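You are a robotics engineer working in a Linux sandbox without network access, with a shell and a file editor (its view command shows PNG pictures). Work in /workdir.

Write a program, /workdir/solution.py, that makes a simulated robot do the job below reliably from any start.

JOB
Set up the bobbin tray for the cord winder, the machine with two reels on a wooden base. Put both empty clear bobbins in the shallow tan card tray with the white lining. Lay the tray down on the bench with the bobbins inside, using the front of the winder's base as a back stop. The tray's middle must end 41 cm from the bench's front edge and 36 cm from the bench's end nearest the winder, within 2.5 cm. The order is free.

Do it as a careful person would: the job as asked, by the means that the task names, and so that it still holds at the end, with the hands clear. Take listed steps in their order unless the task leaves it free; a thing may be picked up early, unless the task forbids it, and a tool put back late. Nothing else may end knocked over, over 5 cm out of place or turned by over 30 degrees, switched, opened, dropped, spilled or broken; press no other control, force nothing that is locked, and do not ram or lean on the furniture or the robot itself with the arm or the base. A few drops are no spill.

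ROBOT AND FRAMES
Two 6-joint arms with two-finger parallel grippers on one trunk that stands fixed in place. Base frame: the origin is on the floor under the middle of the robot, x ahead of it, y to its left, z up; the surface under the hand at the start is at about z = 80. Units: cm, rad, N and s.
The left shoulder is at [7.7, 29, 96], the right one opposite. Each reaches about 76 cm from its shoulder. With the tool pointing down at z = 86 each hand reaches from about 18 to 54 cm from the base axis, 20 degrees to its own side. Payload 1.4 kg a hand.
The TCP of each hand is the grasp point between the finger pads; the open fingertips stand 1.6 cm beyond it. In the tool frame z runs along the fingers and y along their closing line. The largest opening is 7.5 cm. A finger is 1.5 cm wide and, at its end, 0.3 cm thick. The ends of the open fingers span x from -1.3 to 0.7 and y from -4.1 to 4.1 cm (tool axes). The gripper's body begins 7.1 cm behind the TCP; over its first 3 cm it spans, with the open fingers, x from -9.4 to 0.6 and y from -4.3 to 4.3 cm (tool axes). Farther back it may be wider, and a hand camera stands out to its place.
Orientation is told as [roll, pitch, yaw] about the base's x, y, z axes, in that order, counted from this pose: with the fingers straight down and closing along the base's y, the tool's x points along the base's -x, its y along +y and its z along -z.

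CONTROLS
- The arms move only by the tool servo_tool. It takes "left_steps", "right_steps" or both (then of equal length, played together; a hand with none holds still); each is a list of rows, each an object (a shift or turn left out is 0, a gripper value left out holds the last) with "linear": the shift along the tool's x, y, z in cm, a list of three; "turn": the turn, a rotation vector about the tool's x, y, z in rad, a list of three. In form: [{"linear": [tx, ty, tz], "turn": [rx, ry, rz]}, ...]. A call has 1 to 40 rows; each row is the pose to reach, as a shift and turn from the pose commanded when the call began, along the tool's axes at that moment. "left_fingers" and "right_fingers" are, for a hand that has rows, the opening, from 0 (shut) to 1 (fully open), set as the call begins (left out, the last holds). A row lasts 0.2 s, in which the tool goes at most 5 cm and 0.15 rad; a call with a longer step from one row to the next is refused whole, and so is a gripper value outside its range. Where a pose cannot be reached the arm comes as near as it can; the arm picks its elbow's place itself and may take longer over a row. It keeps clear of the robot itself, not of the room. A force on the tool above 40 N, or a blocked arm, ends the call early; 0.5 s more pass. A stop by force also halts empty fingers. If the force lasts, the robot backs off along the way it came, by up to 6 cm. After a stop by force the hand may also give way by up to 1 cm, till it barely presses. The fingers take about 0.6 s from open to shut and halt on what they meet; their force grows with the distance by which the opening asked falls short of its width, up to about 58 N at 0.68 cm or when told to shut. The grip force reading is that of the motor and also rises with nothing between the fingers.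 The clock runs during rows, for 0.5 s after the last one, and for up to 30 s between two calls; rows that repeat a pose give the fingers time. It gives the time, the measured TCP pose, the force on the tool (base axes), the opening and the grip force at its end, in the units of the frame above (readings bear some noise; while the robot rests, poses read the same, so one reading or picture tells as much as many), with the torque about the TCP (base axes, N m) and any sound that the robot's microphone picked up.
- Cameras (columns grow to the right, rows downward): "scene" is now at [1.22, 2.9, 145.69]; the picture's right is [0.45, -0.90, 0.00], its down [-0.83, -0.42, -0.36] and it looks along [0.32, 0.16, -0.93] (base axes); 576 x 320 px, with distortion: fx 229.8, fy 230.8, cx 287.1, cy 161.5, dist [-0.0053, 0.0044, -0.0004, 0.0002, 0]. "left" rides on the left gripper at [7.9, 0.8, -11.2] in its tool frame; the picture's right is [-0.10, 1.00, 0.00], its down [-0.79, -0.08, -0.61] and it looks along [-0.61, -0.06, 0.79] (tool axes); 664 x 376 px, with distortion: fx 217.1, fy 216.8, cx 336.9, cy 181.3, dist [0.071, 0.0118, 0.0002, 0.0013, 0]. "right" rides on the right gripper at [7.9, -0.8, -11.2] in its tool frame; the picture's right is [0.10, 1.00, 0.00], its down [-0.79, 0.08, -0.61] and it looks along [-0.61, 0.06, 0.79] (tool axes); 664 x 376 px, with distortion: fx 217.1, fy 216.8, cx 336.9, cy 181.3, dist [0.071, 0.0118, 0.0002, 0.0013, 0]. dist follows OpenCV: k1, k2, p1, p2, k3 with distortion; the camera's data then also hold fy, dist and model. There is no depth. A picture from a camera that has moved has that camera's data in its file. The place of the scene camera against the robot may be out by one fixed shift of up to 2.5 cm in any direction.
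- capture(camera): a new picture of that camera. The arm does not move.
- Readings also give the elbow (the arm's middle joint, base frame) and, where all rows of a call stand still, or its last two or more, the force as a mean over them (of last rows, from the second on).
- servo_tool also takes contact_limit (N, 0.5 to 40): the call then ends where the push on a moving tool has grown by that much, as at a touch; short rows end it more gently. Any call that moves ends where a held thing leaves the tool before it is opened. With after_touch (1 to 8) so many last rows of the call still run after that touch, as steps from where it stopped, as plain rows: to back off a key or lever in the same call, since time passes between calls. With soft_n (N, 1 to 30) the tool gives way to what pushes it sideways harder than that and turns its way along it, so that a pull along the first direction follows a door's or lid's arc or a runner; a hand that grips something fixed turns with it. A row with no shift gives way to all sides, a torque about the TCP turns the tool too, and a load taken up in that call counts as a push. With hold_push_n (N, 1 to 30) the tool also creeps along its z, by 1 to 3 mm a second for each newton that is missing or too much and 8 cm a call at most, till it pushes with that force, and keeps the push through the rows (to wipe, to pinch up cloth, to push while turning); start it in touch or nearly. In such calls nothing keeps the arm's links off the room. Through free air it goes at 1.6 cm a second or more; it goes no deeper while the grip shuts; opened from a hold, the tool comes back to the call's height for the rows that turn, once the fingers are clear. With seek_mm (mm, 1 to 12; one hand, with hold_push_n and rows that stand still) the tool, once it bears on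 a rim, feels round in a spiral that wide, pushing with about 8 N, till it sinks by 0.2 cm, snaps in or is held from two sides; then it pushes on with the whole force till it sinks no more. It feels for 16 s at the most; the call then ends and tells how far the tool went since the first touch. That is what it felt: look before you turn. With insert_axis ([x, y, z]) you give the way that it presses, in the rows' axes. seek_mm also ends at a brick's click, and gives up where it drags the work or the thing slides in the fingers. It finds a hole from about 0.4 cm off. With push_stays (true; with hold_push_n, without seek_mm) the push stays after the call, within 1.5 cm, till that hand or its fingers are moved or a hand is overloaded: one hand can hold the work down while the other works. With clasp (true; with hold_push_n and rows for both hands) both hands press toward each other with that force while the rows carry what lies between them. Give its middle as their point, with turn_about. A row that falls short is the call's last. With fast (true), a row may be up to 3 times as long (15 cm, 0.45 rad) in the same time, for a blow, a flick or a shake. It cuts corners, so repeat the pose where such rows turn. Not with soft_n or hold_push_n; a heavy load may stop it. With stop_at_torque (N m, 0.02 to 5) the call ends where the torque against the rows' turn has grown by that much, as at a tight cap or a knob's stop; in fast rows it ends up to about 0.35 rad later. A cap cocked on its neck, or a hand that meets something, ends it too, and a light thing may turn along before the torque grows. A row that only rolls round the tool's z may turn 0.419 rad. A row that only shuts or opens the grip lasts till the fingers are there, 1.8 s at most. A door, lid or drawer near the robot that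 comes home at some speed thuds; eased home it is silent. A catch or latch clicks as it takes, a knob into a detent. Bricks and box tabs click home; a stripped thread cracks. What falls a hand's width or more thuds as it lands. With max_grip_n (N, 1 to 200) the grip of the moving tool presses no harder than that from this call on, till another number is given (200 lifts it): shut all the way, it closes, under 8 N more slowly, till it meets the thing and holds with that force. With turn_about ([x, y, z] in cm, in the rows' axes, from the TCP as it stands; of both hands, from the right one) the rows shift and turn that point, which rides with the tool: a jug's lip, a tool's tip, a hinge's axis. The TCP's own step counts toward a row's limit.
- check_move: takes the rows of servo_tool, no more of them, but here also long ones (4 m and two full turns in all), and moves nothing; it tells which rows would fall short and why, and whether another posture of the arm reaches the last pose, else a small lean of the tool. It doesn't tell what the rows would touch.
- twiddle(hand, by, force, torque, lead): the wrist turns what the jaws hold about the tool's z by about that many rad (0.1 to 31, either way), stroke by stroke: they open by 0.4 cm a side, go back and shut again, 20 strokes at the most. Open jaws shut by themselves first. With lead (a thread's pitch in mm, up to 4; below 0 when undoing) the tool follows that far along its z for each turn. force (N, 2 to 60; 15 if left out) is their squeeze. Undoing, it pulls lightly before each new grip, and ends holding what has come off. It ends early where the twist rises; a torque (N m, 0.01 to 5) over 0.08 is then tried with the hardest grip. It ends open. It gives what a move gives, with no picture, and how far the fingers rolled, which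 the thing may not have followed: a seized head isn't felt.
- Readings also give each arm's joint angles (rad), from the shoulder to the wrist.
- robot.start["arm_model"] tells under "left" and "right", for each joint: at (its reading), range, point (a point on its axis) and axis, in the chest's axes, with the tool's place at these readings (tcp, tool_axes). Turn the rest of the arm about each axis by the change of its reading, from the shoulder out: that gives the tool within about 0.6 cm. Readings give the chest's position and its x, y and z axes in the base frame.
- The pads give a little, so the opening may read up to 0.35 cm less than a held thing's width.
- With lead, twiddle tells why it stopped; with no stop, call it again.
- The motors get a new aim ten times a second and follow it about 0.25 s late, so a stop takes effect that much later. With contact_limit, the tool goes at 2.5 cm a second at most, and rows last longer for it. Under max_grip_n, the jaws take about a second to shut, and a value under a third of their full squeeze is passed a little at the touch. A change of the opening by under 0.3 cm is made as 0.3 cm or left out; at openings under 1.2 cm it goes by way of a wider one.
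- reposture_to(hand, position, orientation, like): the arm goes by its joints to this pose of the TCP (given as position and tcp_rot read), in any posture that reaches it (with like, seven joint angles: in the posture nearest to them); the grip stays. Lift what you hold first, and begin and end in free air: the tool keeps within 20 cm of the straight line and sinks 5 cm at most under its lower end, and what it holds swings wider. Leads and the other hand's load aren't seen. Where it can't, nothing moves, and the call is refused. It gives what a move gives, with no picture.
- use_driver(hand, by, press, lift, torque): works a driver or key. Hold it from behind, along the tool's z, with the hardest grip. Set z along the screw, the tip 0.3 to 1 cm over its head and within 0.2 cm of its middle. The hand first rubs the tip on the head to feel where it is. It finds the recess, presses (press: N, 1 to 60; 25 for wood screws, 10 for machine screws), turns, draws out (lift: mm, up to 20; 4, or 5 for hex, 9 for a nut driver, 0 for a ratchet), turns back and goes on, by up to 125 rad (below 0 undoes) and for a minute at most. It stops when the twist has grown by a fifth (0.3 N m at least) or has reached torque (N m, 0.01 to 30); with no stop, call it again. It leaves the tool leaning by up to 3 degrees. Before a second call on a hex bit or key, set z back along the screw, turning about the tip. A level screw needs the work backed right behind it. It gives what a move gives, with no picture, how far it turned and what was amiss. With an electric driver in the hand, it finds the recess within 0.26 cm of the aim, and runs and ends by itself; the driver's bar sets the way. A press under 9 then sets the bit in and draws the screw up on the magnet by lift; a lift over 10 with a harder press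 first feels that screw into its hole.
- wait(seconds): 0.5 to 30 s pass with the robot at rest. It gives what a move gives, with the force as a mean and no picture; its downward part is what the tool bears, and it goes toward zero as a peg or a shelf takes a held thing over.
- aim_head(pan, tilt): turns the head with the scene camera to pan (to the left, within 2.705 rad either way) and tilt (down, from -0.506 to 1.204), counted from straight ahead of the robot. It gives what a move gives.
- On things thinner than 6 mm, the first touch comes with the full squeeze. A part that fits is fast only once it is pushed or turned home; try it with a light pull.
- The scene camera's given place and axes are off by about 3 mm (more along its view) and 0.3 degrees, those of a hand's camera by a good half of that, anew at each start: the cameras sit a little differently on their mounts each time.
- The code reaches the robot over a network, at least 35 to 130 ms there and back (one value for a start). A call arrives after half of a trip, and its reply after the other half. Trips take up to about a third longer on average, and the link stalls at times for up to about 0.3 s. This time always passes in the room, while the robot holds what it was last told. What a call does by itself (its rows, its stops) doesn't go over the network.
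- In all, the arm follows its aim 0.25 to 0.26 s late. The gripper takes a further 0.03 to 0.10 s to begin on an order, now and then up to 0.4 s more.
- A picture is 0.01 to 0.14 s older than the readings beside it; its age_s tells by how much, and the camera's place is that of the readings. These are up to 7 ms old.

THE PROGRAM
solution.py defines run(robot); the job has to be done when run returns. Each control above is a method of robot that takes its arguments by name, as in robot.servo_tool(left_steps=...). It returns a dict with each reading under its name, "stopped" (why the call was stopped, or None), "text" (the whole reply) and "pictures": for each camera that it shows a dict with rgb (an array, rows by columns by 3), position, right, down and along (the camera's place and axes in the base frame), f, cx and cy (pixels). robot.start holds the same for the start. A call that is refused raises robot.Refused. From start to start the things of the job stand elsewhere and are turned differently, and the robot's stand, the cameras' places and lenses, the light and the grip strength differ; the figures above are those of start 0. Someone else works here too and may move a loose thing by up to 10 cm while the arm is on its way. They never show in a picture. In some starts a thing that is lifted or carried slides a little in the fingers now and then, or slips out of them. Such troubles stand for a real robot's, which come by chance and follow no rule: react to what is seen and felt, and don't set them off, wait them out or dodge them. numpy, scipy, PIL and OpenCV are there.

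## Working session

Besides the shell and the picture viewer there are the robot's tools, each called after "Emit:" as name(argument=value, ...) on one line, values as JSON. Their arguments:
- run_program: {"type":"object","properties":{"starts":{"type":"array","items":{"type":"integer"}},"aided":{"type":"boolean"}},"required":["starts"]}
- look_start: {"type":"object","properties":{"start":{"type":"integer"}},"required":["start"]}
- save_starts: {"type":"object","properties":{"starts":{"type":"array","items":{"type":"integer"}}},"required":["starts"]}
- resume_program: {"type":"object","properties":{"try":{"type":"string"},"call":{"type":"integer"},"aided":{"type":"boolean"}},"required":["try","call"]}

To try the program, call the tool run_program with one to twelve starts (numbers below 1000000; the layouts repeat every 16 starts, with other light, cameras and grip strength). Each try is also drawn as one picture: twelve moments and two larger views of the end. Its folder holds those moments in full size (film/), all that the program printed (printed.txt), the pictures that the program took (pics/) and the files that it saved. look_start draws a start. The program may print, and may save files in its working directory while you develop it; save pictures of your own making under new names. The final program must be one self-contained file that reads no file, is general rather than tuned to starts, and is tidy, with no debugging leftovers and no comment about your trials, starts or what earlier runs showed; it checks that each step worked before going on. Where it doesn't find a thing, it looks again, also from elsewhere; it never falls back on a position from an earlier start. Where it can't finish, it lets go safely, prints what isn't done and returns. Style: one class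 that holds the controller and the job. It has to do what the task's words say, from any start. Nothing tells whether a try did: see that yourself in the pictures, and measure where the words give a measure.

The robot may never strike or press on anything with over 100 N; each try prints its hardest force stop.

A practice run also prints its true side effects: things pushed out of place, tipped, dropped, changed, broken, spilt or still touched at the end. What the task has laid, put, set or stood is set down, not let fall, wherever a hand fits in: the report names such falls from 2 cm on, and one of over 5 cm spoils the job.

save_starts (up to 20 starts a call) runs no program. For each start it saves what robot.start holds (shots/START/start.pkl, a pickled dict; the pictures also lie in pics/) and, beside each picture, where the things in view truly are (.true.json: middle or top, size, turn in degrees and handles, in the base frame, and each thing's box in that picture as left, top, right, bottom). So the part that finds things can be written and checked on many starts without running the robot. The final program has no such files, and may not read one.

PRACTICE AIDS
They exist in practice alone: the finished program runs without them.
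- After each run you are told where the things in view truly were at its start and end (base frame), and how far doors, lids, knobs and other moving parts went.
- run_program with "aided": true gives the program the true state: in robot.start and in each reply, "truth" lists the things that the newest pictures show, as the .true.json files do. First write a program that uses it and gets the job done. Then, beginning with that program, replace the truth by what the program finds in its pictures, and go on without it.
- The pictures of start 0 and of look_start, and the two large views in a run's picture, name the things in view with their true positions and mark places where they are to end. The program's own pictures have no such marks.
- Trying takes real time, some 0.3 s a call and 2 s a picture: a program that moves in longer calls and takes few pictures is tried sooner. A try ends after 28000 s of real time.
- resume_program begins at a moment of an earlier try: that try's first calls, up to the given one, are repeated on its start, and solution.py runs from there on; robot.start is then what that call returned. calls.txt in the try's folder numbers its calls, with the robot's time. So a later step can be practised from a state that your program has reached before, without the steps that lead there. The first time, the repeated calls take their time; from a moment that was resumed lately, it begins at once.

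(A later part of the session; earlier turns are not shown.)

View /workdir/v/s0.png

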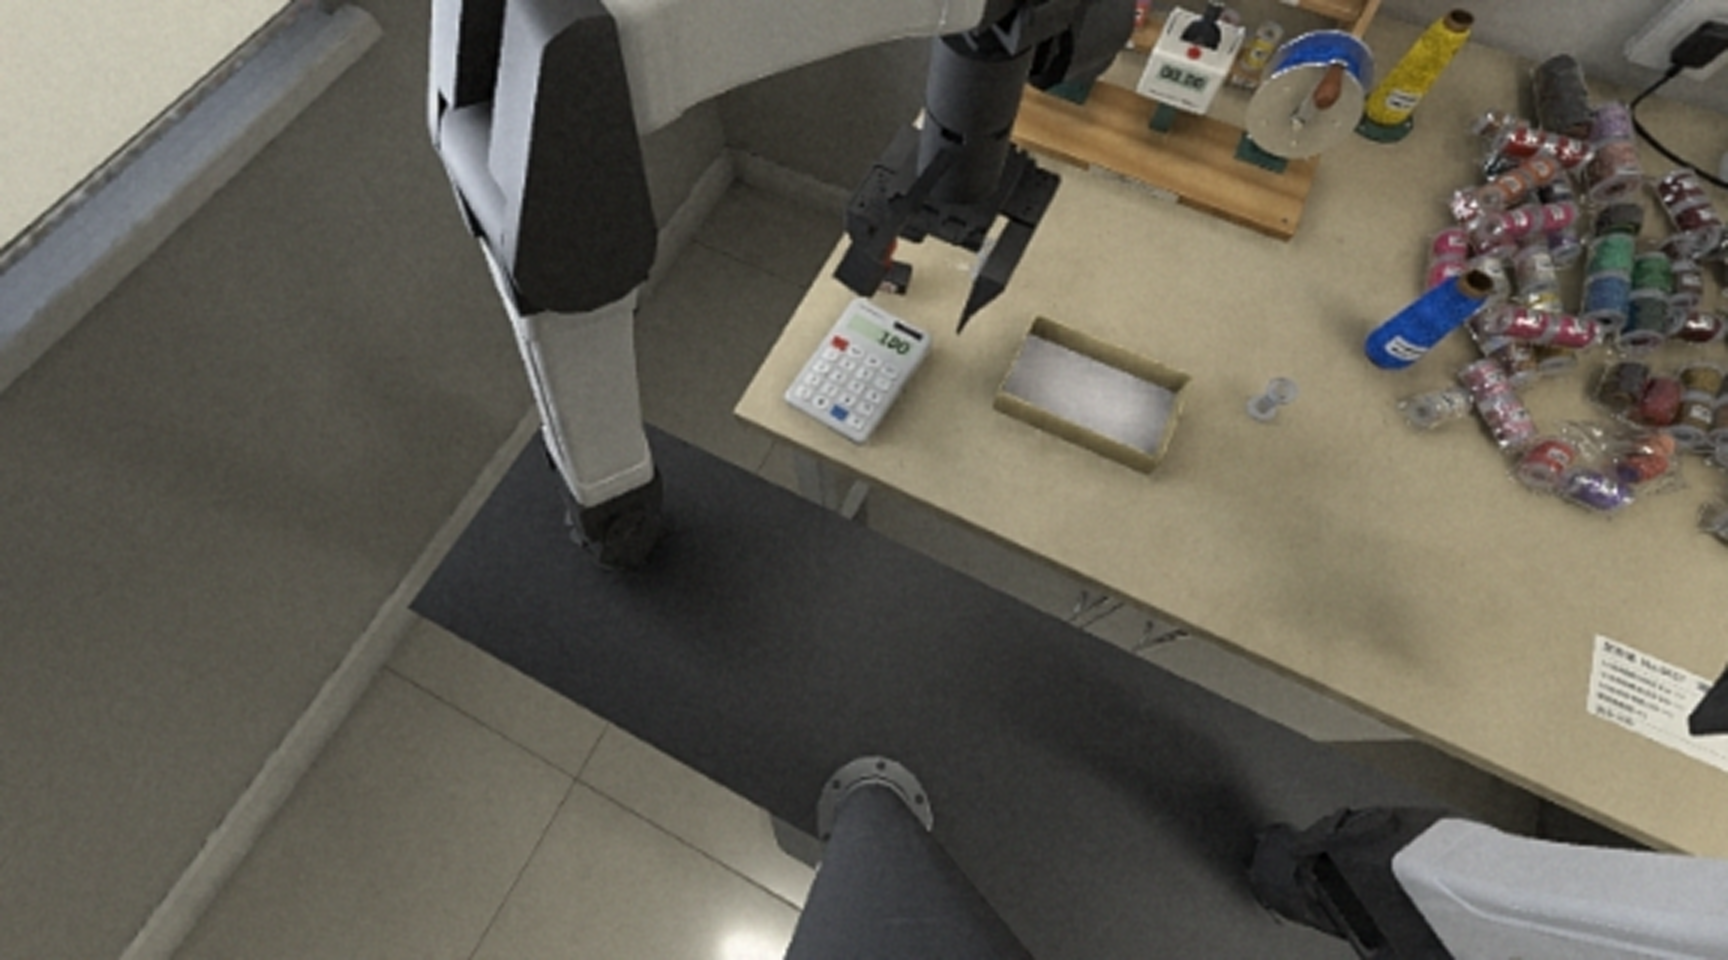

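View /workdir/v/l0.png

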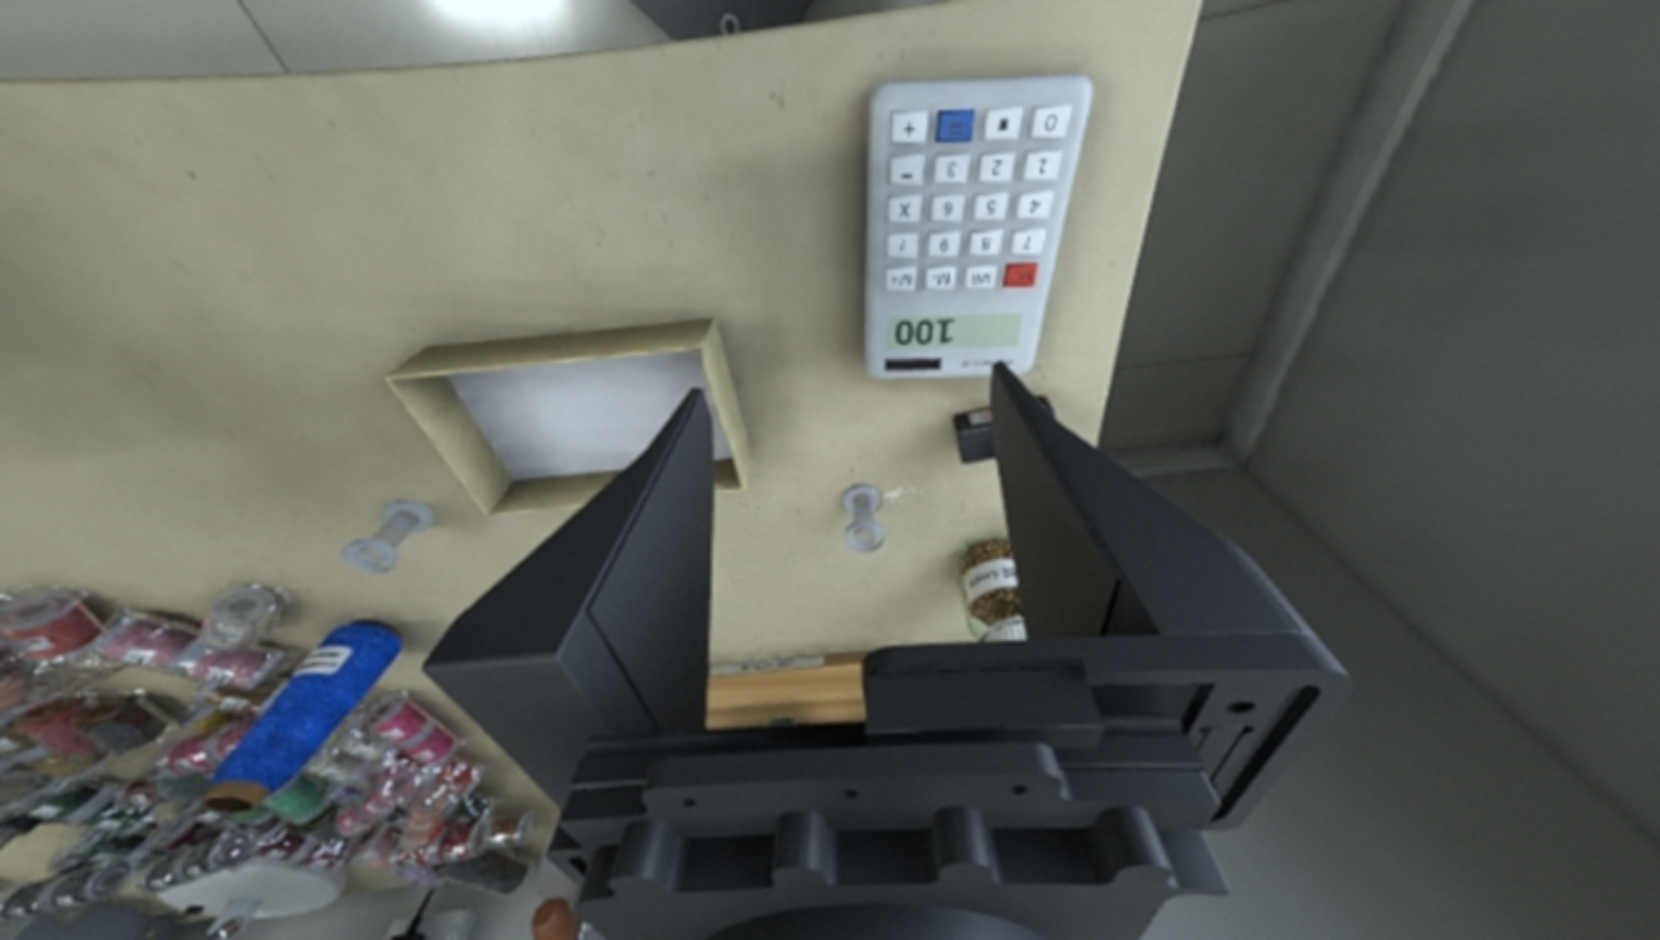

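View /workdir/v/scene_0.png

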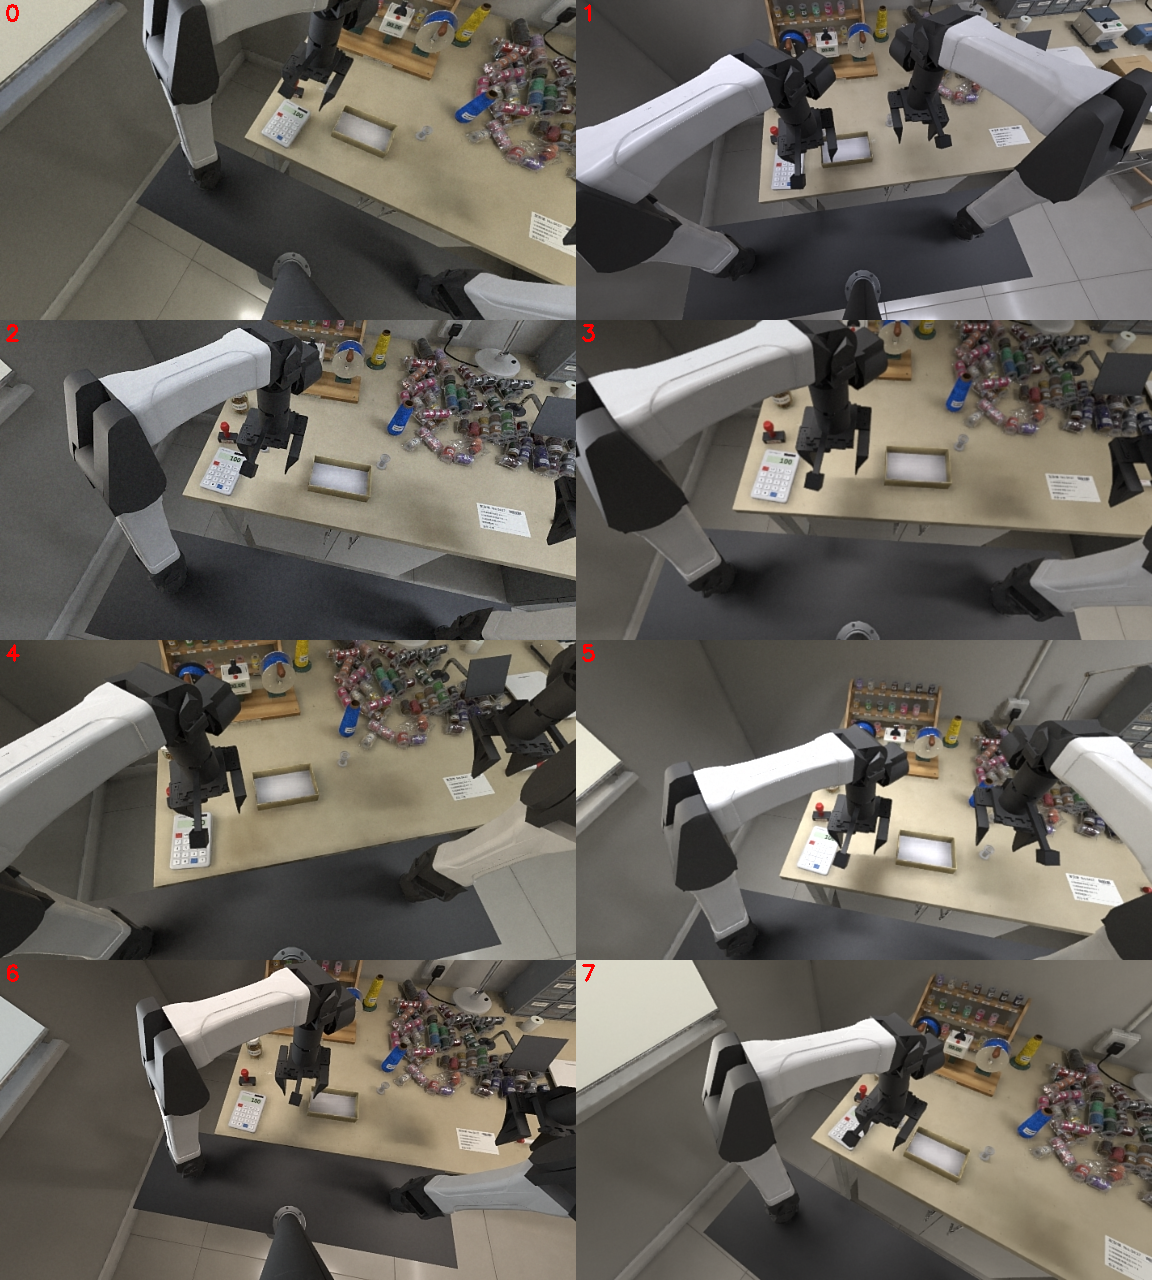

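```bash
cd /workdir; python3 -c "
import pickle,cv2,numpy as np,json
for s in range(16):
    d=pickle.load(open(f'shots/{s}/start.pkl','rb'))
    print('---',s,d['left_position'],d['right_position'],d['head pan, tilt'],d['chest position'], d['pictures']['scene']['position'], [ (round(p['f']),round(p['cx']),round(p['cy']),p['rgb'].shape) for p in d['pictures'].values()])
    seen=set()
    for c in ['scene','left','right']:
        for t in json.load(open(f'shots/{s}/pics/000_{c}.true.json'))['things']:
            key=(t['name'],tuple(t.get('centre',t.get('top',[]))))
            if key in seen or 'top' in t: continue
            seen.add(key)
            if s>=8 and any(w in t['name'] for w in ['bobbin','tray','bench']) or 'size' not in t or any(w in t['name'] for w in ['winder','cone','reel']): print('  ',{k:v for k,v in t.items() if k!='box'})
"; cat shots/*/pics/*.true.json | grep -o '"name": "[^"]*"' | sort | uniq -c
```

```text
--- 0 [30.59, 13.15, 100.15] [25.05, -47.91, 99.71] [0.463, 1.201] [0.0, -0.01, 96.01] [  1.22   2.9  145.69] [(230, 287, 162, (320, 576, 3)), (217, 337, 181, (376, 664, 3)), (217, 337, 181, (376, 664, 3))]
--- 1 [25.92, 8.46, 99.99] [28.24, -17.67, 100.07] [-0.141, 1.15] [0.0, -0.0, 96.0] [  2.31  -0.99 146.03] [(206, 287, 162, (320, 576, 3)), (217, 337, 181, (376, 664, 3)), (217, 337, 181, (376, 664, 3))]
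   {'name': 'blue cord cone', 'centre': [60.5, -30.0, 86.2], 'size': [5.2, 5.2, 12.5], 'yaw': -90.0, 'tilt': 0, 'foot_top_z': [80.0, 92.5]}
--- 2 [30.61, 12.97, 100.14] [26.35, -46.46, 100.3] [0.218, 1.054] [0.01, 0.0, 96.0] [  3.07   1.7  146.74] [(254, 287, 162, (320, 576, 3)), (217, 337, 181, (376, 664, 3)), (217, 337, 181, (376, 664, 3))]
--- 3 [26.42, 6.22, 100.17] [23.62, -49.08, 99.85] [0.068, 1.134] [-0.01, -0.02, 96.01] [  2.51   0.48 146.13] [(265, 287, 162, (320, 576, 3)), (217, 337, 181, (376, 664, 3)), (217, 337, 181, (376, 664, 3))]
--- 4 [25.55, 9.24, 100.12] [23.98, -49.42, 99.98] [-0.185, 1.126] [0.01, -0.01, 96.0] [  2.48  -1.32 146.19] [(256, 287, 162, (320, 576, 3)), (217, 337, 181, (376, 664, 3)), (217, 337, 181, (376, 664, 3))]
--- 5 [26.61, 6.41, 100.11] [31.54, -23.63, 102.23] [0.178, 0.906] [0.01, 0.0, 96.01] [  4.32   1.6  147.99] [(234, 287, 162, (320, 576, 3)), (217, 337, 181, (376, 664, 3)), (217, 337, 181, (376, 664, 3))]
   {'name': 'blue cord cone', 'centre': [60.5, -30.0, 86.2], 'size': [5.2, 5.2, 12.5], 'yaw': -90.0, 'tilt': 0, 'foot_top_z': [80.0, 92.5]}
--- 6 [27.28, 2.06, 100.16] [21.98, -50.9, 100.0] [0.159, 1.187] [-0.01, -0.0, 96.01] [  1.95   1.05 145.78] [(197, 287, 162, (320, 576, 3)), (217, 337, 181, (376, 664, 3)), (217, 337, 181, (376, 664, 3))]
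--- 7 [29.0, 16.51, 99.98] [27.4, -45.09, 99.92] [0.529, 0.976] [0.01, -0.01, 96.02] [  2.75   4.29 147.37] [(236, 287, 162, (320, 576, 3)), (217, 337, 181, (376, 664, 3)), (217, 337, 181, (376, 664, 3))]
--- 8 [24.61, 11.56, 103.27] [30.0, -14.66, 102.42] [0.386, 1.201] [0.01, 0.01, 96.0] [  1.42   2.45 145.68] [(241, 287, 162, (320, 576, 3)), (217, 337, 181, (376, 664, 3)), (217, 337, 181, (376, 664, 3))]
   {'name': 'empty bobbin', 'centre': [42.8, -18.7, 82.2], 'size': [2.9, 2.9, 4.4], 'yaw': 113.0, 'tilt': 0, 'foot_top_z': [80.0, 84.4]}
   {'name': 'empty bobbin', 'centre': [40.9, 15.4, 82.2], 'size': [2.9, 2.9, 4.4], 'yaw': 42.0, 'tilt': 0, 'foot_top_z': [80.0, 84.4]}
   {'name': 'kraft sample tray', 'centre': [35.2, -0.3, 81.9], 'size': [17.3, 10.5, 3.8], 'yaw': -90.0, 'tilt': 0, 'foot_top_z': [80.0, 83.7]}
   {'name': 'packing bench', 'centre': [63.8, -70.0, 40.0], 'size': [200.0, 91.6, 80.0], 'yaw': -90.0, 'tilt': 0, 'foot_top_z': [0.0, 80.0]}
   {'name': 'blue cord cone', 'centre': [55.5, -30.0, 86.2], 'size': [5.2, 5.2, 12.5], 'yaw': -90.0, 'tilt': 0, 'foot_top_z': [80.0, 92.5]}
   {'name': 'winder crank', 'centre': [71.1, -10.5, 92.8], 'handles': [[64.7, -10.5, 98.3]], 'moves': 'turns', 'axis': [1.0, 0.0, 0.0], 'pivot': [71.5, -10.5, 92.5], 'now': 0.0, 'shut_open': [0.0, 360.0]}
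--- 9 [29.97, 14.07, 100.07] [25.98, -46.65, 99.93] [0.099, 1.065] [-0.01, 0.01, 95.99] [  3.12   0.77 146.64] [(240, 287, 162, (320, 576, 3)), (217, 337, 181, (376, 664, 3)), (217, 337, 181, (376, 664, 3))]
   {'name': 'empty bobbin', 'centre': [45.3, -13.6, 82.2], 'size': [2.9, 2.9, 4.4], 'yaw': 142.0, 'tilt': 0, 'foot_top_z': [80.0, 84.4]}
   {'name': 'empty bobbin', 'centre': [43.4, 13.6, 82.2], 'size': [2.9, 2.9, 4.4], 'yaw': -54.0, 'tilt': 0, 'foot_top_z': [80.0, 84.4]}
   {'name': 'kraft sample tray', 'centre': [38.3, -1.4, 81.9], 'size': [17.3, 10.5, 3.8], 'yaw': -90.0, 'tilt': 0, 'foot_top_z': [80.0, 83.7]}
   {'name': 'packing bench', 'centre': [68.8, -65.0, 40.0], 'size': [200.0, 91.6, 80.0], 'yaw': -90.0, 'tilt': 0, 'foot_top_z': [0.0, 80.0]}
--- 10 [26.01, 8.58, 100.08] [32.82, -21.88, 100.1] [-0.239, 1.147] [0.01, 0.01, 96.0] [  2.2   -1.66 146.04] [(243, 287, 162, (320, 576, 3)), (217, 337, 181, (376, 664, 3)), (217, 337, 181, (376, 664, 3))]
   {'name': 'empty bobbin', 'centre': [40.8, -22.6, 82.2], 'size': [2.9, 2.9, 4.4], 'yaw': -104.0, 'tilt': 0, 'foot_top_z': [80.0, 84.4]}
   {'name': 'empty bobbin', 'centre': [41.1, 9.1, 82.2], 'size': [2.9, 2.9, 4.4], 'yaw': 93.0, 'tilt': 0, 'foot_top_z': [80.0, 84.4]}
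   {'name': 'kraft sample tray', 'centre': [32.9, -6.9, 81.9], 'size': [17.3, 10.5, 3.8], 'yaw': -90.0, 'tilt': 0, 'foot_top_z': [80.0, 83.7]}
   {'name': 'packing bench', 'centre': [63.8, -70.0, 40.0], 'size': [200.0, 91.6, 80.0], 'yaw': -90.0, 'tilt': 0, 'foot_top_z': [0.0, 80.0]}
   {'name': 'blue cord cone', 'centre': [55.5, -30.0, 86.2], 'size': [5.2, 5.2, 12.5], 'yaw': -90.0, 'tilt': 0, 'foot_top_z': [80.0, 92.5]}
--- 11 [30.63, 12.96, 100.13] [25.73, -47.05, 99.99] [0.471, 1.162] [0.01, -0.03, 96.0] [  1.51   3.11 145.93] [(236, 287, 162, (320, 576, 3)), (217, 337, 181, (376, 664, 3)), (217, 337, 181, (376, 664, 3))]
   {'name': 'empty bobbin', 'centre': [41.2, -22.8, 82.2], 'size': [2.9, 2.9, 4.4], 'yaw': -74.0, 'tilt': 0, 'foot_top_z': [80.0, 84.4]}
   {'name': 'empty bobbin', 'centre': [39.0, 14.2, 82.2], 'size': [2.9, 2.9, 4.4], 'yaw': -14.0, 'tilt': 0, 'foot_top_z': [80.0, 84.4]}
   {'name': 'kraft sample tray', 'centre': [33.6, -1.6, 81.9], 'size': [17.3, 10.5, 3.8], 'yaw': -90.0, 'tilt': 0, 'foot_top_z': [80.0, 83.7]}
   {'name': 'packing bench', 'centre': [63.8, -60.0, 40.0], 'size': [200.0, 91.6, 80.0], 'yaw': -90.0, 'tilt': 0, 'foot_top_z': [0.0, 80.0]}
--- 12 [26.58, 6.59, 100.13] [32.07, -22.9, 100.08] [0.019, 1.103] [0.0, 0.01, 96.0] [2.8100e+00 1.4000e-01 1.4635e+02] [(254, 287, 162, (320, 576, 3)), (217, 337, 181, (376, 664, 3)), (217, 337, 181, (376, 664, 3))]
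   {'name': 'empty bobbin', 'centre': [45.3, -30.8, 82.2], 'size': [2.9, 2.9, 4.4], 'yaw': 86.0, 'tilt': 0, 'foot_top_z': [80.0, 84.4]}
   {'name': 'empty bobbin', 'centre': [48.8, 6.5, 82.2], 'size': [2.9, 2.9, 4.4], 'yaw': -68.0, 'tilt': 0, 'foot_top_z': [80.0, 84.4]}
   {'name': 'kraft sample tray', 'centre': [38.5, -13.7, 81.9], 'size': [17.3, 10.5, 3.8], 'yaw': -90.0, 'tilt': 0, 'foot_top_z': [80.0, 83.7]}
   {'name': 'packing bench', 'centre': [68.8, -70.0, 40.0], 'size': [200.0, 91.6, 80.0], 'yaw': -90.0, 'tilt': 0, 'foot_top_z': [0.0, 80.0]}
   {'name': 'blue cord cone', 'centre': [60.5, -30.0, 86.2], 'size': [5.2, 5.2, 12.5], 'yaw': -90.0, 'tilt': 0, 'foot_top_z': [80.0, 92.5]}
--- 13 [26.3, 7.04, 100.2] [24.83, -47.93, 99.89] [-0.18, 0.902] [-0.0, 0.01, 96.0] [  4.33  -1.63 148.02] [(212, 287, 162, (320, 576, 3)), (217, 337, 181, (376, 664, 3)), (217, 337, 181, (376, 664, 3))]
   {'name': 'empty bobbin', 'centre': [46.7, -24.2, 82.2], 'size': [2.9, 2.9, 4.4], 'yaw': -45.0, 'tilt': 0, 'foot_top_z': [80.0, 84.4]}
   {'name': 'empty bobbin', 'centre': [49.9, 15.9, 82.2], 'size': [2.9, 2.9, 4.4], 'yaw': 91.0, 'tilt': 0, 'foot_top_z': [80.0, 84.4]}
   {'name': 'kraft sample tray', 'centre': [38.2, -3.0, 81.9], 'size': [17.3, 10.5, 3.8], 'yaw': -90.0, 'tilt': 0, 'foot_top_z': [80.0, 83.7]}
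   {'name': 'packing bench', 'centre': [68.8, -70.0, 40.0], 'size': [200.0, 91.6, 80.0], 'yaw': -90.0, 'tilt': 0, 'foot_top_z': [0.0, 80.0]}
--- 14 [28.74, 16.79, 100.1] [27.3, -44.56, 99.79] [0.035, 1.117] [-0.0, -0.01, 96.0] [  2.68   0.26 146.25] [(205, 287, 162, (320, 576, 3)), (217, 337, 181, (376, 664, 3)), (217, 337, 181, (376, 664, 3))]
   {'name': 'empty bobbin', 'centre': [48.9, -13.9, 82.2], 'size': [2.9, 2.9, 4.4], 'yaw': -42.0, 'tilt': 0, 'foot_top_z': [80.0, 84.4]}
   {'name': 'kraft sample tray', 'centre': [42.7, 0.4, 81.9], 'size': [17.3, 10.5, 3.8], 'yaw': -90.0, 'tilt': 0, 'foot_top_z': [80.0, 83.7]}
   {'name': 'packing bench', 'centre': [68.8, -60.0, 40.0], 'size': [200.0, 91.6, 80.0], 'yaw': -90.0, 'tilt': 0, 'foot_top_z': [0.0, 80.0]}
--- 15 [26.07, 8.3, 100.12] [26.07, -46.22, 99.85] [-0.016, 1.134] [0.02, -0.0, 95.98] [ 2.5200e+00 -1.1000e-01  1.4613e+02] [(236, 287, 162, (320, 576, 3)), (217, 337, 181, (376, 664, 3)), (217, 337, 181, (376, 664, 3))]
   {'name': 'empty bobbin', 'centre': [47.5, -11.7, 82.2], 'size': [2.9, 2.9, 4.4], 'yaw': -88.0, 'tilt': 0, 'foot_top_z': [80.0, 84.4]}
   {'name': 'empty bobbin', 'centre': [50.9, 6.4, 82.2], 'size': [2.9, 2.9, 4.4], 'yaw': 179.0, 'tilt': 0, 'foot_top_z': [80.0, 84.4]}
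   {'name': 'kraft sample tray', 'centre': [41.5, 2.0, 81.9], 'size': [17.3, 10.5, 3.8], 'yaw': -90.0, 'tilt': 0, 'foot_top_z': [80.0, 83.7]}
   {'name': 'packing bench', 'centre': [68.8, -65.0, 40.0], 'size': [200.0, 91.6, 80.0], 'yaw': -90.0, 'tilt': 0, 'foot_top_z': [0.0, 80.0]}
     36 "name": "bead jar lid"
     45 "name": "bead jar"
     36 "name": "blossom twin pack"
     15 "name": "blue cord cone"
     48 "name": "calculator"
      9 "name": "camel twin pack"
     33 "name": "clear pack of orange cord"
     90 "name": "empty bobbin"
     96 "name": "kraft sample tray"
     24 "name": "marker pen"
     39 "name": "order card"
     48 "name": "packing bench"
      3 "name": "rose twin pack"
     48 "name": "rubber stamp"
      3 "name": "winder crank"
     48 "name": "wrapped coral spool"
     33 "name": "wrapped dusky rose spool"
     42 "name": "wrapped ivory spool"
     45 "name": "wrapped lilac spool"
     15 "name": "wrapped plum spool"
```

View /workdir/v/scene_1.png

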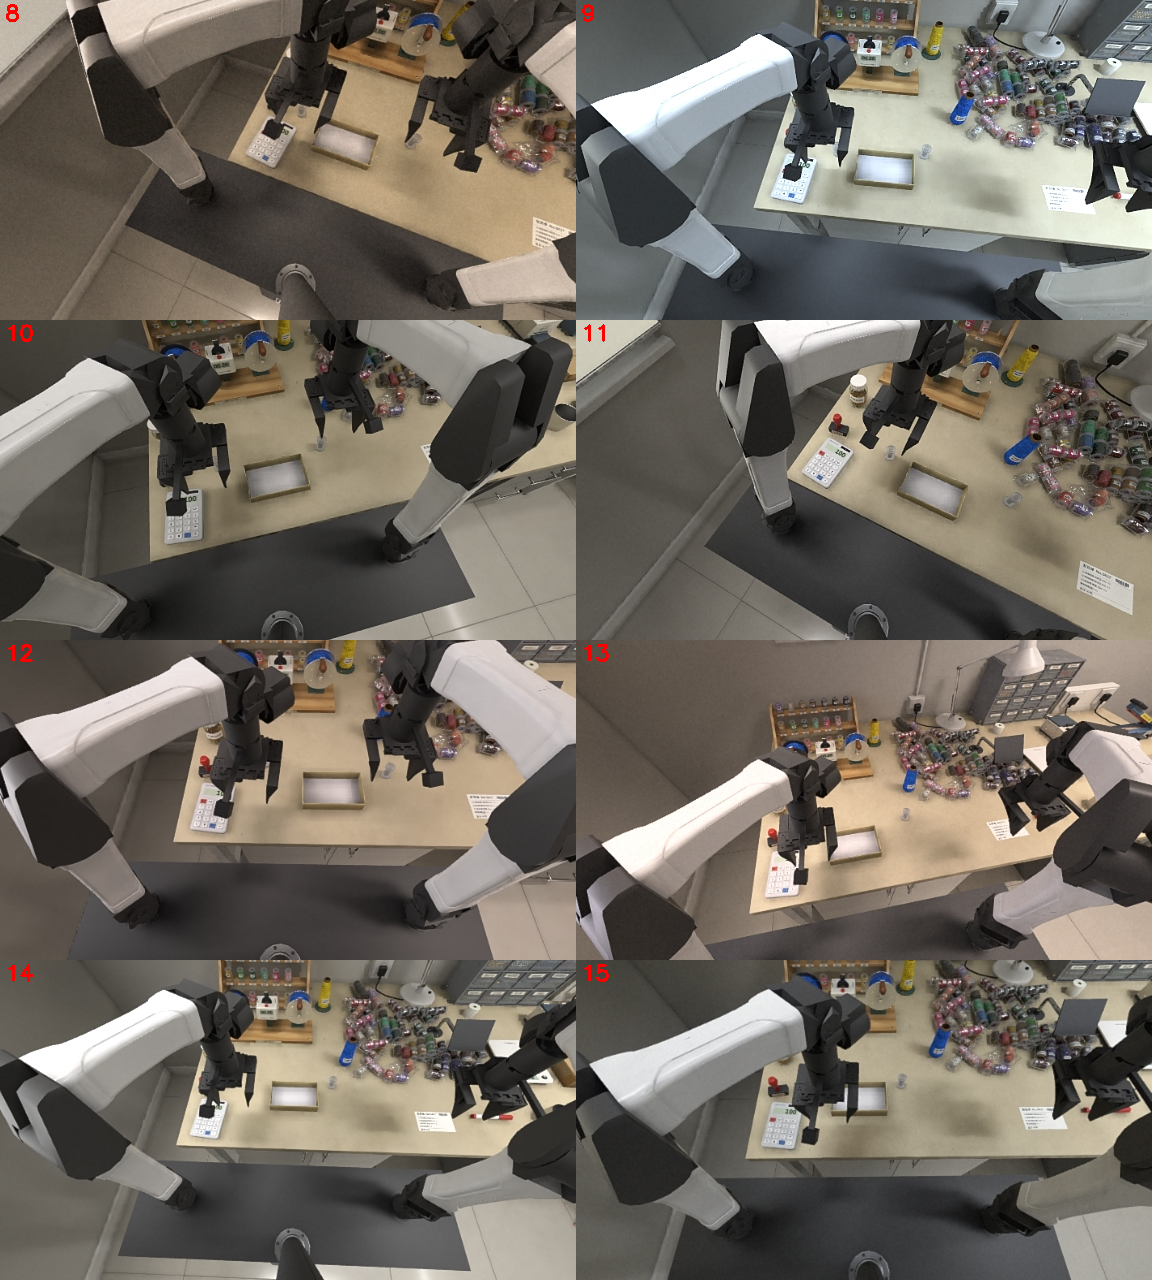

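View /workdir/v/left_0.png

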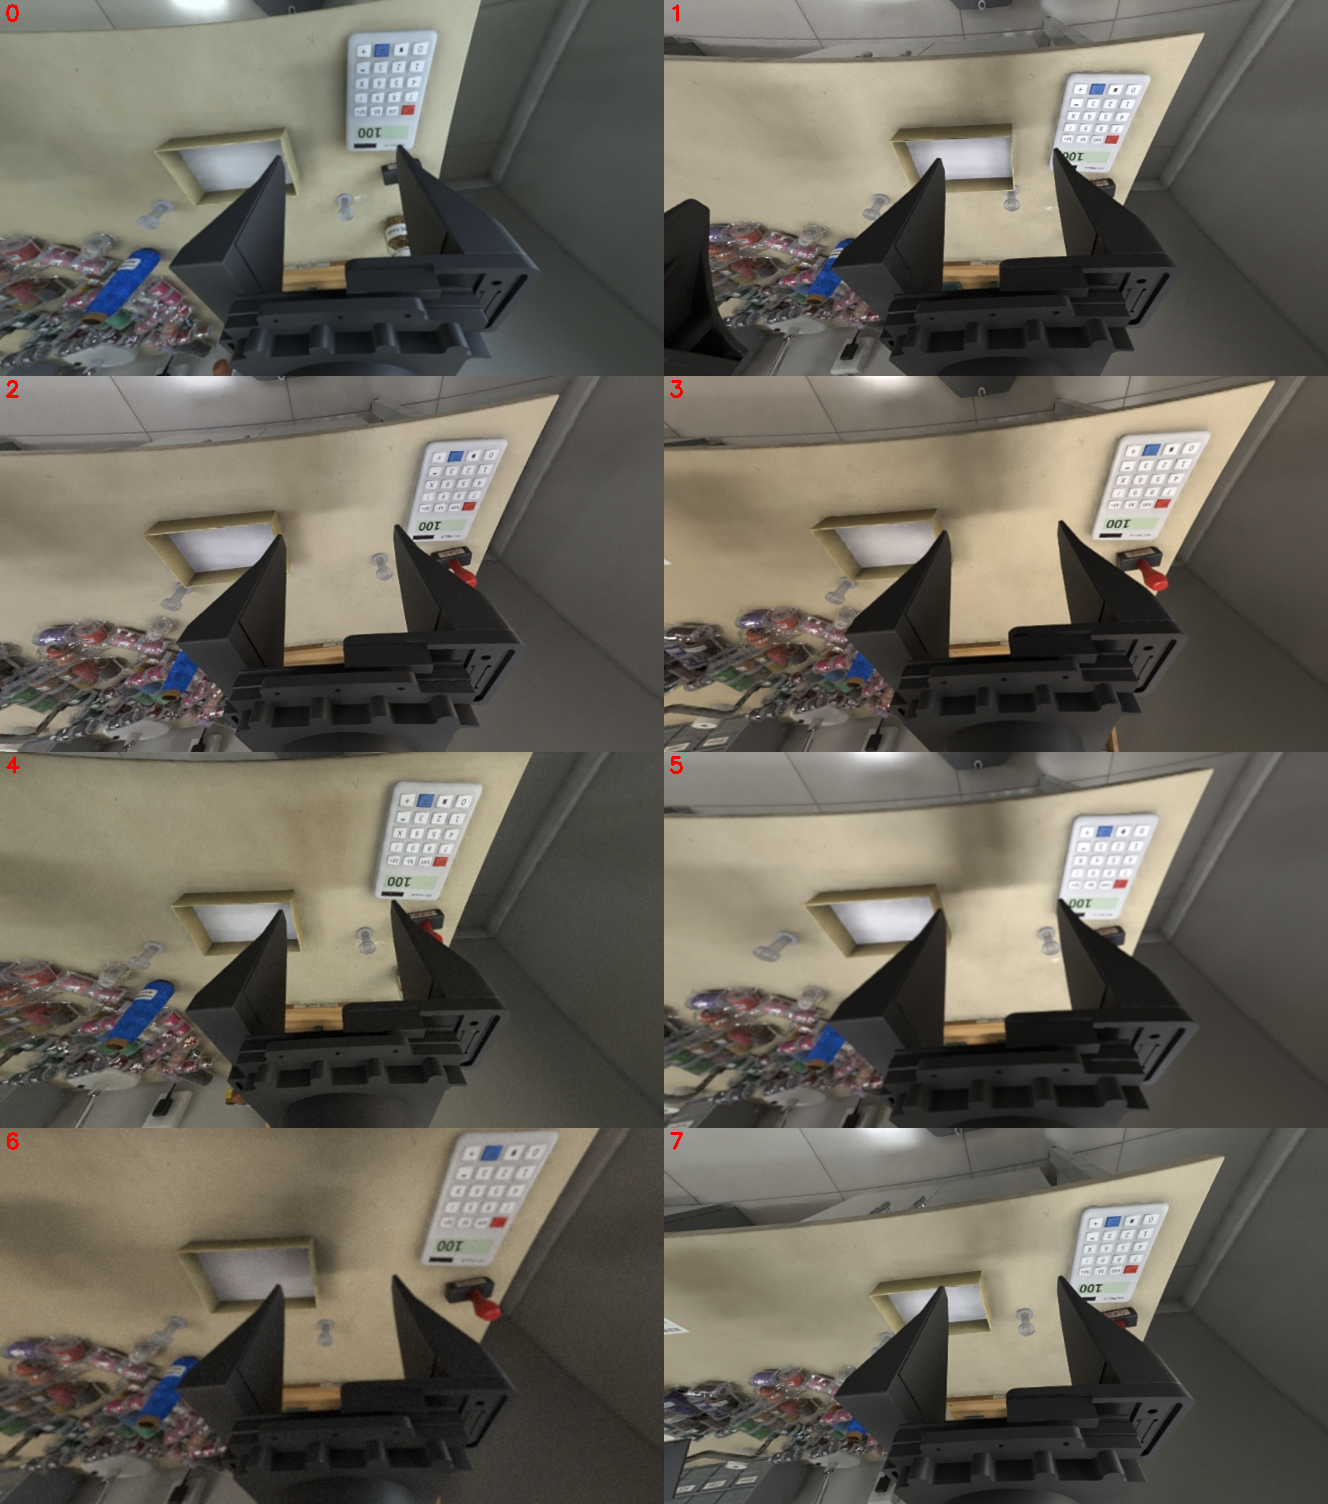

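```bash
cd /workdir; mkdir -p dev; cat > dev/util.py <<'EOF'
import pickle,cv2,numpy as np,json,glob,os
from scipy.spatial.transform import Rotation as Rot
def cam_of(p):
    R=np.array([p['right'],p['down'],p['along']],float).T
    u,s,vt=np.linalg.svd(R); R=u@vt
    return R,np.array(p['position'],float)
def proj(p,X,R=None,t=None):
    if R is None: R,t=cam_of(p)
    c=(np.asarray(X,float).reshape(-1,3)-t)@R
    x,y=c[:,0]/c[:,2],c[:,1]/c[:,2]
    k1,k2,p1,p2,k3=p['dist']; r2=x*x+y*y
    g=1+k1*r2+k2*r2**2+k3*r2**3
    xd=x*g+2*p1*x*y+p2*(r2+2*x*x); yd=y*g+p1*(r2+2*y*y)+2*p2*x*y
    return np.c_[p['f']*xd+p['cx'],p['fy']*yd+p['cy']]
def truth(s):
    out={}
    for c in ['scene','left','right']:
        for t in json.load(open(f'/workdir/shots/{s}/pics/000_{c}.true.json'))['things']:
            if 'size' in t and 'centre' in t: out[(t['name'],tuple(t['centre']))]=t
    return list(out.values())
def box_edges(t):
    c=np.array(t['centre']); s=np.array(t['size'])/2; R=Rot.from_euler('z',t['yaw'],degrees=True).as_matrix()
    P=np.array([[a,b,d] for d in(-1,1) for a,b in((-1,-1),(1,-1),(1,1),(-1,1))])*s@R.T+c
    E=[(i,(i+1)%4) for i in range(4)]+[(4+i,4+(i+1)%4) for i in range(4)]+[(i,i+4) for i in range(4)]
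    return [(P[a],P[b]) for a,b in E]
def draw(im,p,segs,k,col,R=None,t=None):
    if R is None: R,t=cam_of(p)
    for a,b in segs:
        X=np.linspace(a,b,40); c=(X-t)@R
        X=X[(c[:,2]>1)&(np.hypot(c[:,0],c[:,1])<2.2*c[:,2])]
        if len(X)<2: continue
        u=(proj(p,X,R,t)+0.5)*k-0.5
        cv2.polylines(im,[(u*16).astype(np.int32)],False,col,1,cv2.LINE_AA,4)
def big(p,k): return cv2.resize(p['rgb'][:,:,::-1],None,fx=k,fy=k,interpolation=cv2.INTER_CUBIC)
def start(s): return pickle.load(open(f'/workdir/shots/{s}/start.pkl','rb'))
EOF
cd dev; python3 -c "
from util import *
ims=[]
for s in [0,2,3,9]:
    d=start(s); row=[]
    for c in ['scene','left']:
        p=d['pictures'][c]; k=1.5 if c=='scene' else 480/376
        im=big(p,k)
        for t in truth(s):
            if any(w in t['name'] for w in ['bobbin','tray','bench','calc']):
                e=box_edges(t)
                draw(im,p,e[4:8] if 'bench' in t['name'] else e,k,(0,0,255))
        row.append(im)
    ims.append(np.hstack(row))
cv2.imwrite('../v/a.png',np.vstack(ims[:3]))
"
```

```text
(no output)
```

View /workdir/v/a.png

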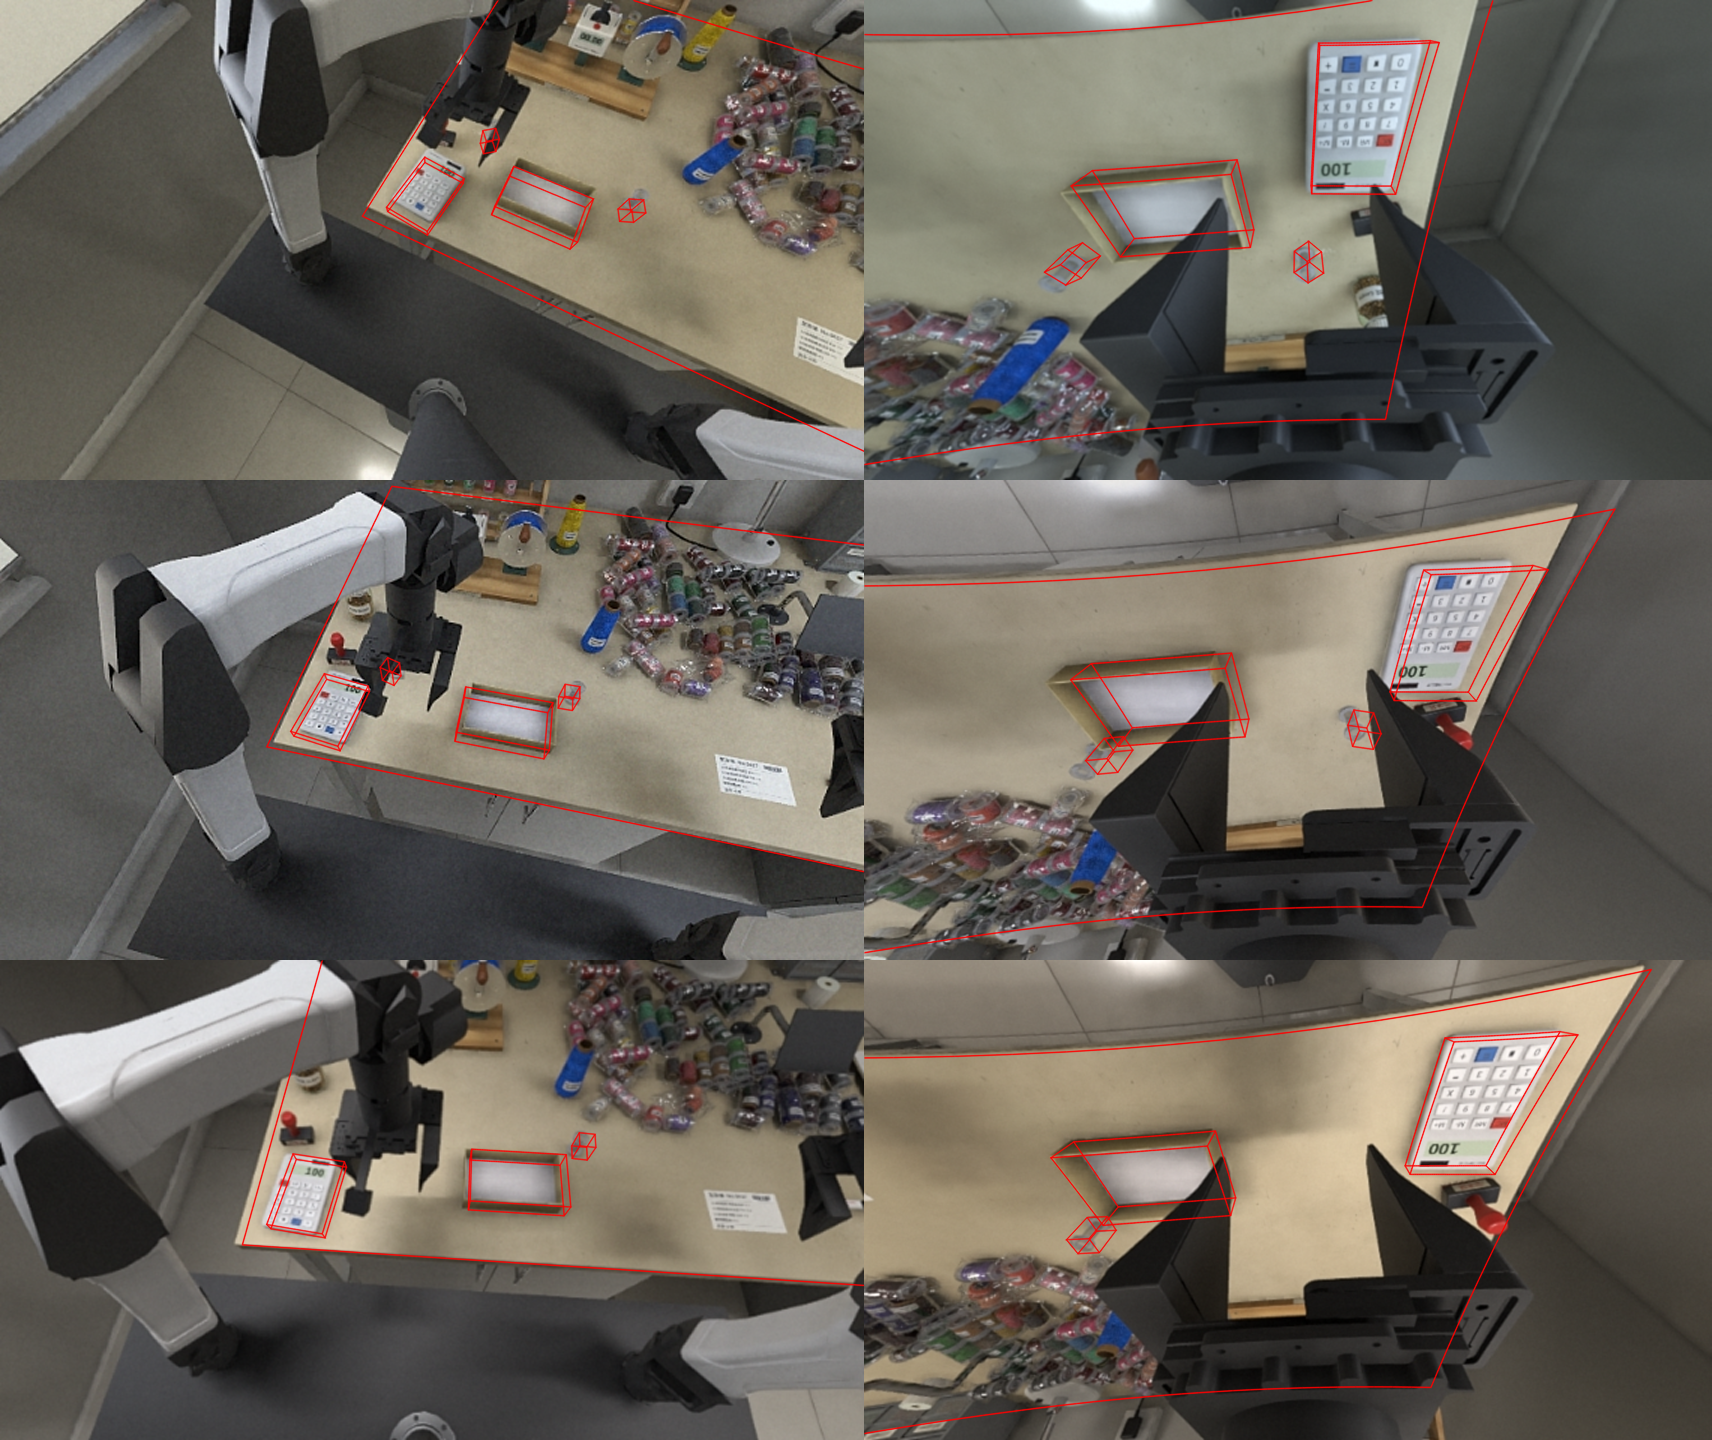

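```bash
cd /workdir/dev; cat > kin.py <<'EOF'
from util import *
from scipy.optimize import least_squares
R0=np.diag([-1.,1,-1])
def rot(rpy): return Rot.from_euler('xyz',rpy).as_matrix()@R0
def fk(m,q,pts=False):
    R=np.eye(3); t=np.zeros(3); P=[]
    for a,p,ax,qq in zip(m['at'],m['point'],m['axis'],q):
        ax=np.array(ax); p=np.array(p)
        P.append(R@p+t+[0,0,96])
        if np.linalg.norm(ax)<0.5: continue
        Ri=Rot.from_rotvec(ax/np.linalg.norm(ax)*(qq-a)).as_matrix()
        t=R@(p-Ri@p)+t; R=R@Ri
    out=(R@np.array(m['tool_axes']).T, R@np.array(m['tcp'])+t+[0,0,96])
    return out+(np.array(P),) if pts else out
def ik(m,R,t,q0=None):
    idx=[0,1,3,4,5,6]; rg=np.array(m['range'])[idx]
    def full(x):
        q=np.zeros(7); q[idx]=x; return q
    def f(x):
        Rr,tt=fk(m,full(x)); return np.r_[tt-t,20*Rot.from_matrix(Rr@R.T).as_rotvec()]
    x0=np.clip(np.array(m['at'] if q0 is None else q0)[idx],rg[:,0]+1e-3,rg[:,1]-1e-3)
    r=least_squares(f,x0,bounds=(rg[:,0],rg[:,1]))
    return full(r.x),np.linalg.norm(r.fun)
if __name__=='__main__':
    d=start(0); M=d['arm_model']
    print(fk(M['left'],M['left']['at']), rot(d['left_tcp_rot']))
    np.set_printoptions(precision=2,suppress=True)
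    for y in (2.6,12.6):
      for x in (44,50,55,61,66,71):
        for pitch in (0,-10,-20,-30,-40):
            q,e=ik(M['left'],rot([0,np.radians(pitch),0]),np.array([x,y,84.]))
            if e<0.05: print(y,x,pitch,q,round(e,2))
EOF
python3 kin.py
```

```text
(array([[-1.    ,  0.0036,  0.0023],
       [ 0.0035,  0.9999, -0.0097],
       [-0.0023, -0.0097, -1.    ]]), array([ 30.59,  13.18, 100.15])) [[-0.9999935   0.00302181  0.00196687]
 [ 0.00299999  0.99993493 -0.01100573]
 [-0.002      -0.01099976 -0.9999375 ]]
2.6 44 0 [0.57 1.08 0.   0.75 1.31 1.57 0.57] 0.0
2.6 44 -10 [0.61 0.87 0.   1.12 1.   1.67 0.6 ] 0.0
2.6 44 -20 [0.64 0.72 0.   1.39 0.74 1.78 0.62] 0.0
2.6 44 -30 [0.69 0.61 0.   1.62 0.49 1.89 0.62] 0.0
2.6 44 -40 [0.73 0.54 0.   1.81 0.24 2.01 0.6 ] 0.0
2.6 50 -10 [0.54 1.26 0.   0.39 1.35 1.66 0.54] 0.0
2.6 50 -20 [0.57 0.94 0.   1.   0.9  1.76 0.55] 0.0
2.6 50 -30 [0.61 0.79 0.   1.31 0.59 1.86 0.54] 0.0
2.6 50 -40 [0.64 0.69 0.   1.56 0.3  1.97 0.52] 0.0
2.6 55 -30 [0.55 0.98 0.   0.96 0.74 1.84 0.49] 0.0
2.6 55 -40 [0.58 0.84 0.   1.29 0.4  1.93 0.47] 0.0
2.6 61 -40 [0.52 1.1  0.   0.81 0.61 1.9  0.41] 0.0
12.6 44 0 [0.39 0.82 0.   1.23 1.09 1.57 0.39] 0.0
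12.6 44 -10 [0.42 0.66 0.   1.49 0.83 1.64 0.41] 0.0
12.6 44 -20 [0.45 0.52 0.   1.72 0.58 1.72 0.42] 0.0
12.6 44 -30 [0.48 0.42 0.   1.93 0.32 1.8  0.42] 0.0
12.6 44 -40 [0.52 0.34 0.   2.12 0.05 1.89 0.41] 0.0
12.6 50 0 [0.35 1.16 0.   0.58 1.39 1.57 0.35] 0.0
12.6 50 -10 [0.37 0.89 0.   1.08 1.   1.63 0.36] 0.0
12.6 50 -20 [0.39 0.72 0.   1.4  0.7  1.7  0.37] 0.0
12.6 50 -30 [0.42 0.6  0.   1.65 0.41 1.77 0.36] 0.0
12.6 50 -40 [0.44 0.51 0.   1.87 0.11 1.85 0.35] 0.0
12.6 55 -10 [0.33 1.33 0.   0.24 1.41 1.63 0.33] 0.02
12.6 55 -20 [0.35 0.93 0.   1.02 0.86 1.69 0.33] 0.0
12.6 55 -30 [0.37 0.77 0.   1.36 0.52 1.75 0.33] 0.0
12.6 55 -40 [0.4  0.66 0.   1.62 0.2  1.82 0.31] 0.0
12.6 61 -30 [0.33 1.04 0.   0.86 0.74 1.73 0.29] 0.0
12.6 61 -40 [0.35 0.87 0.   1.25 0.35 1.79 0.27] 0.0
12.6 66 -40 [0.32 1.12 0.   0.78 0.57 1.77 0.25] 0.0
```

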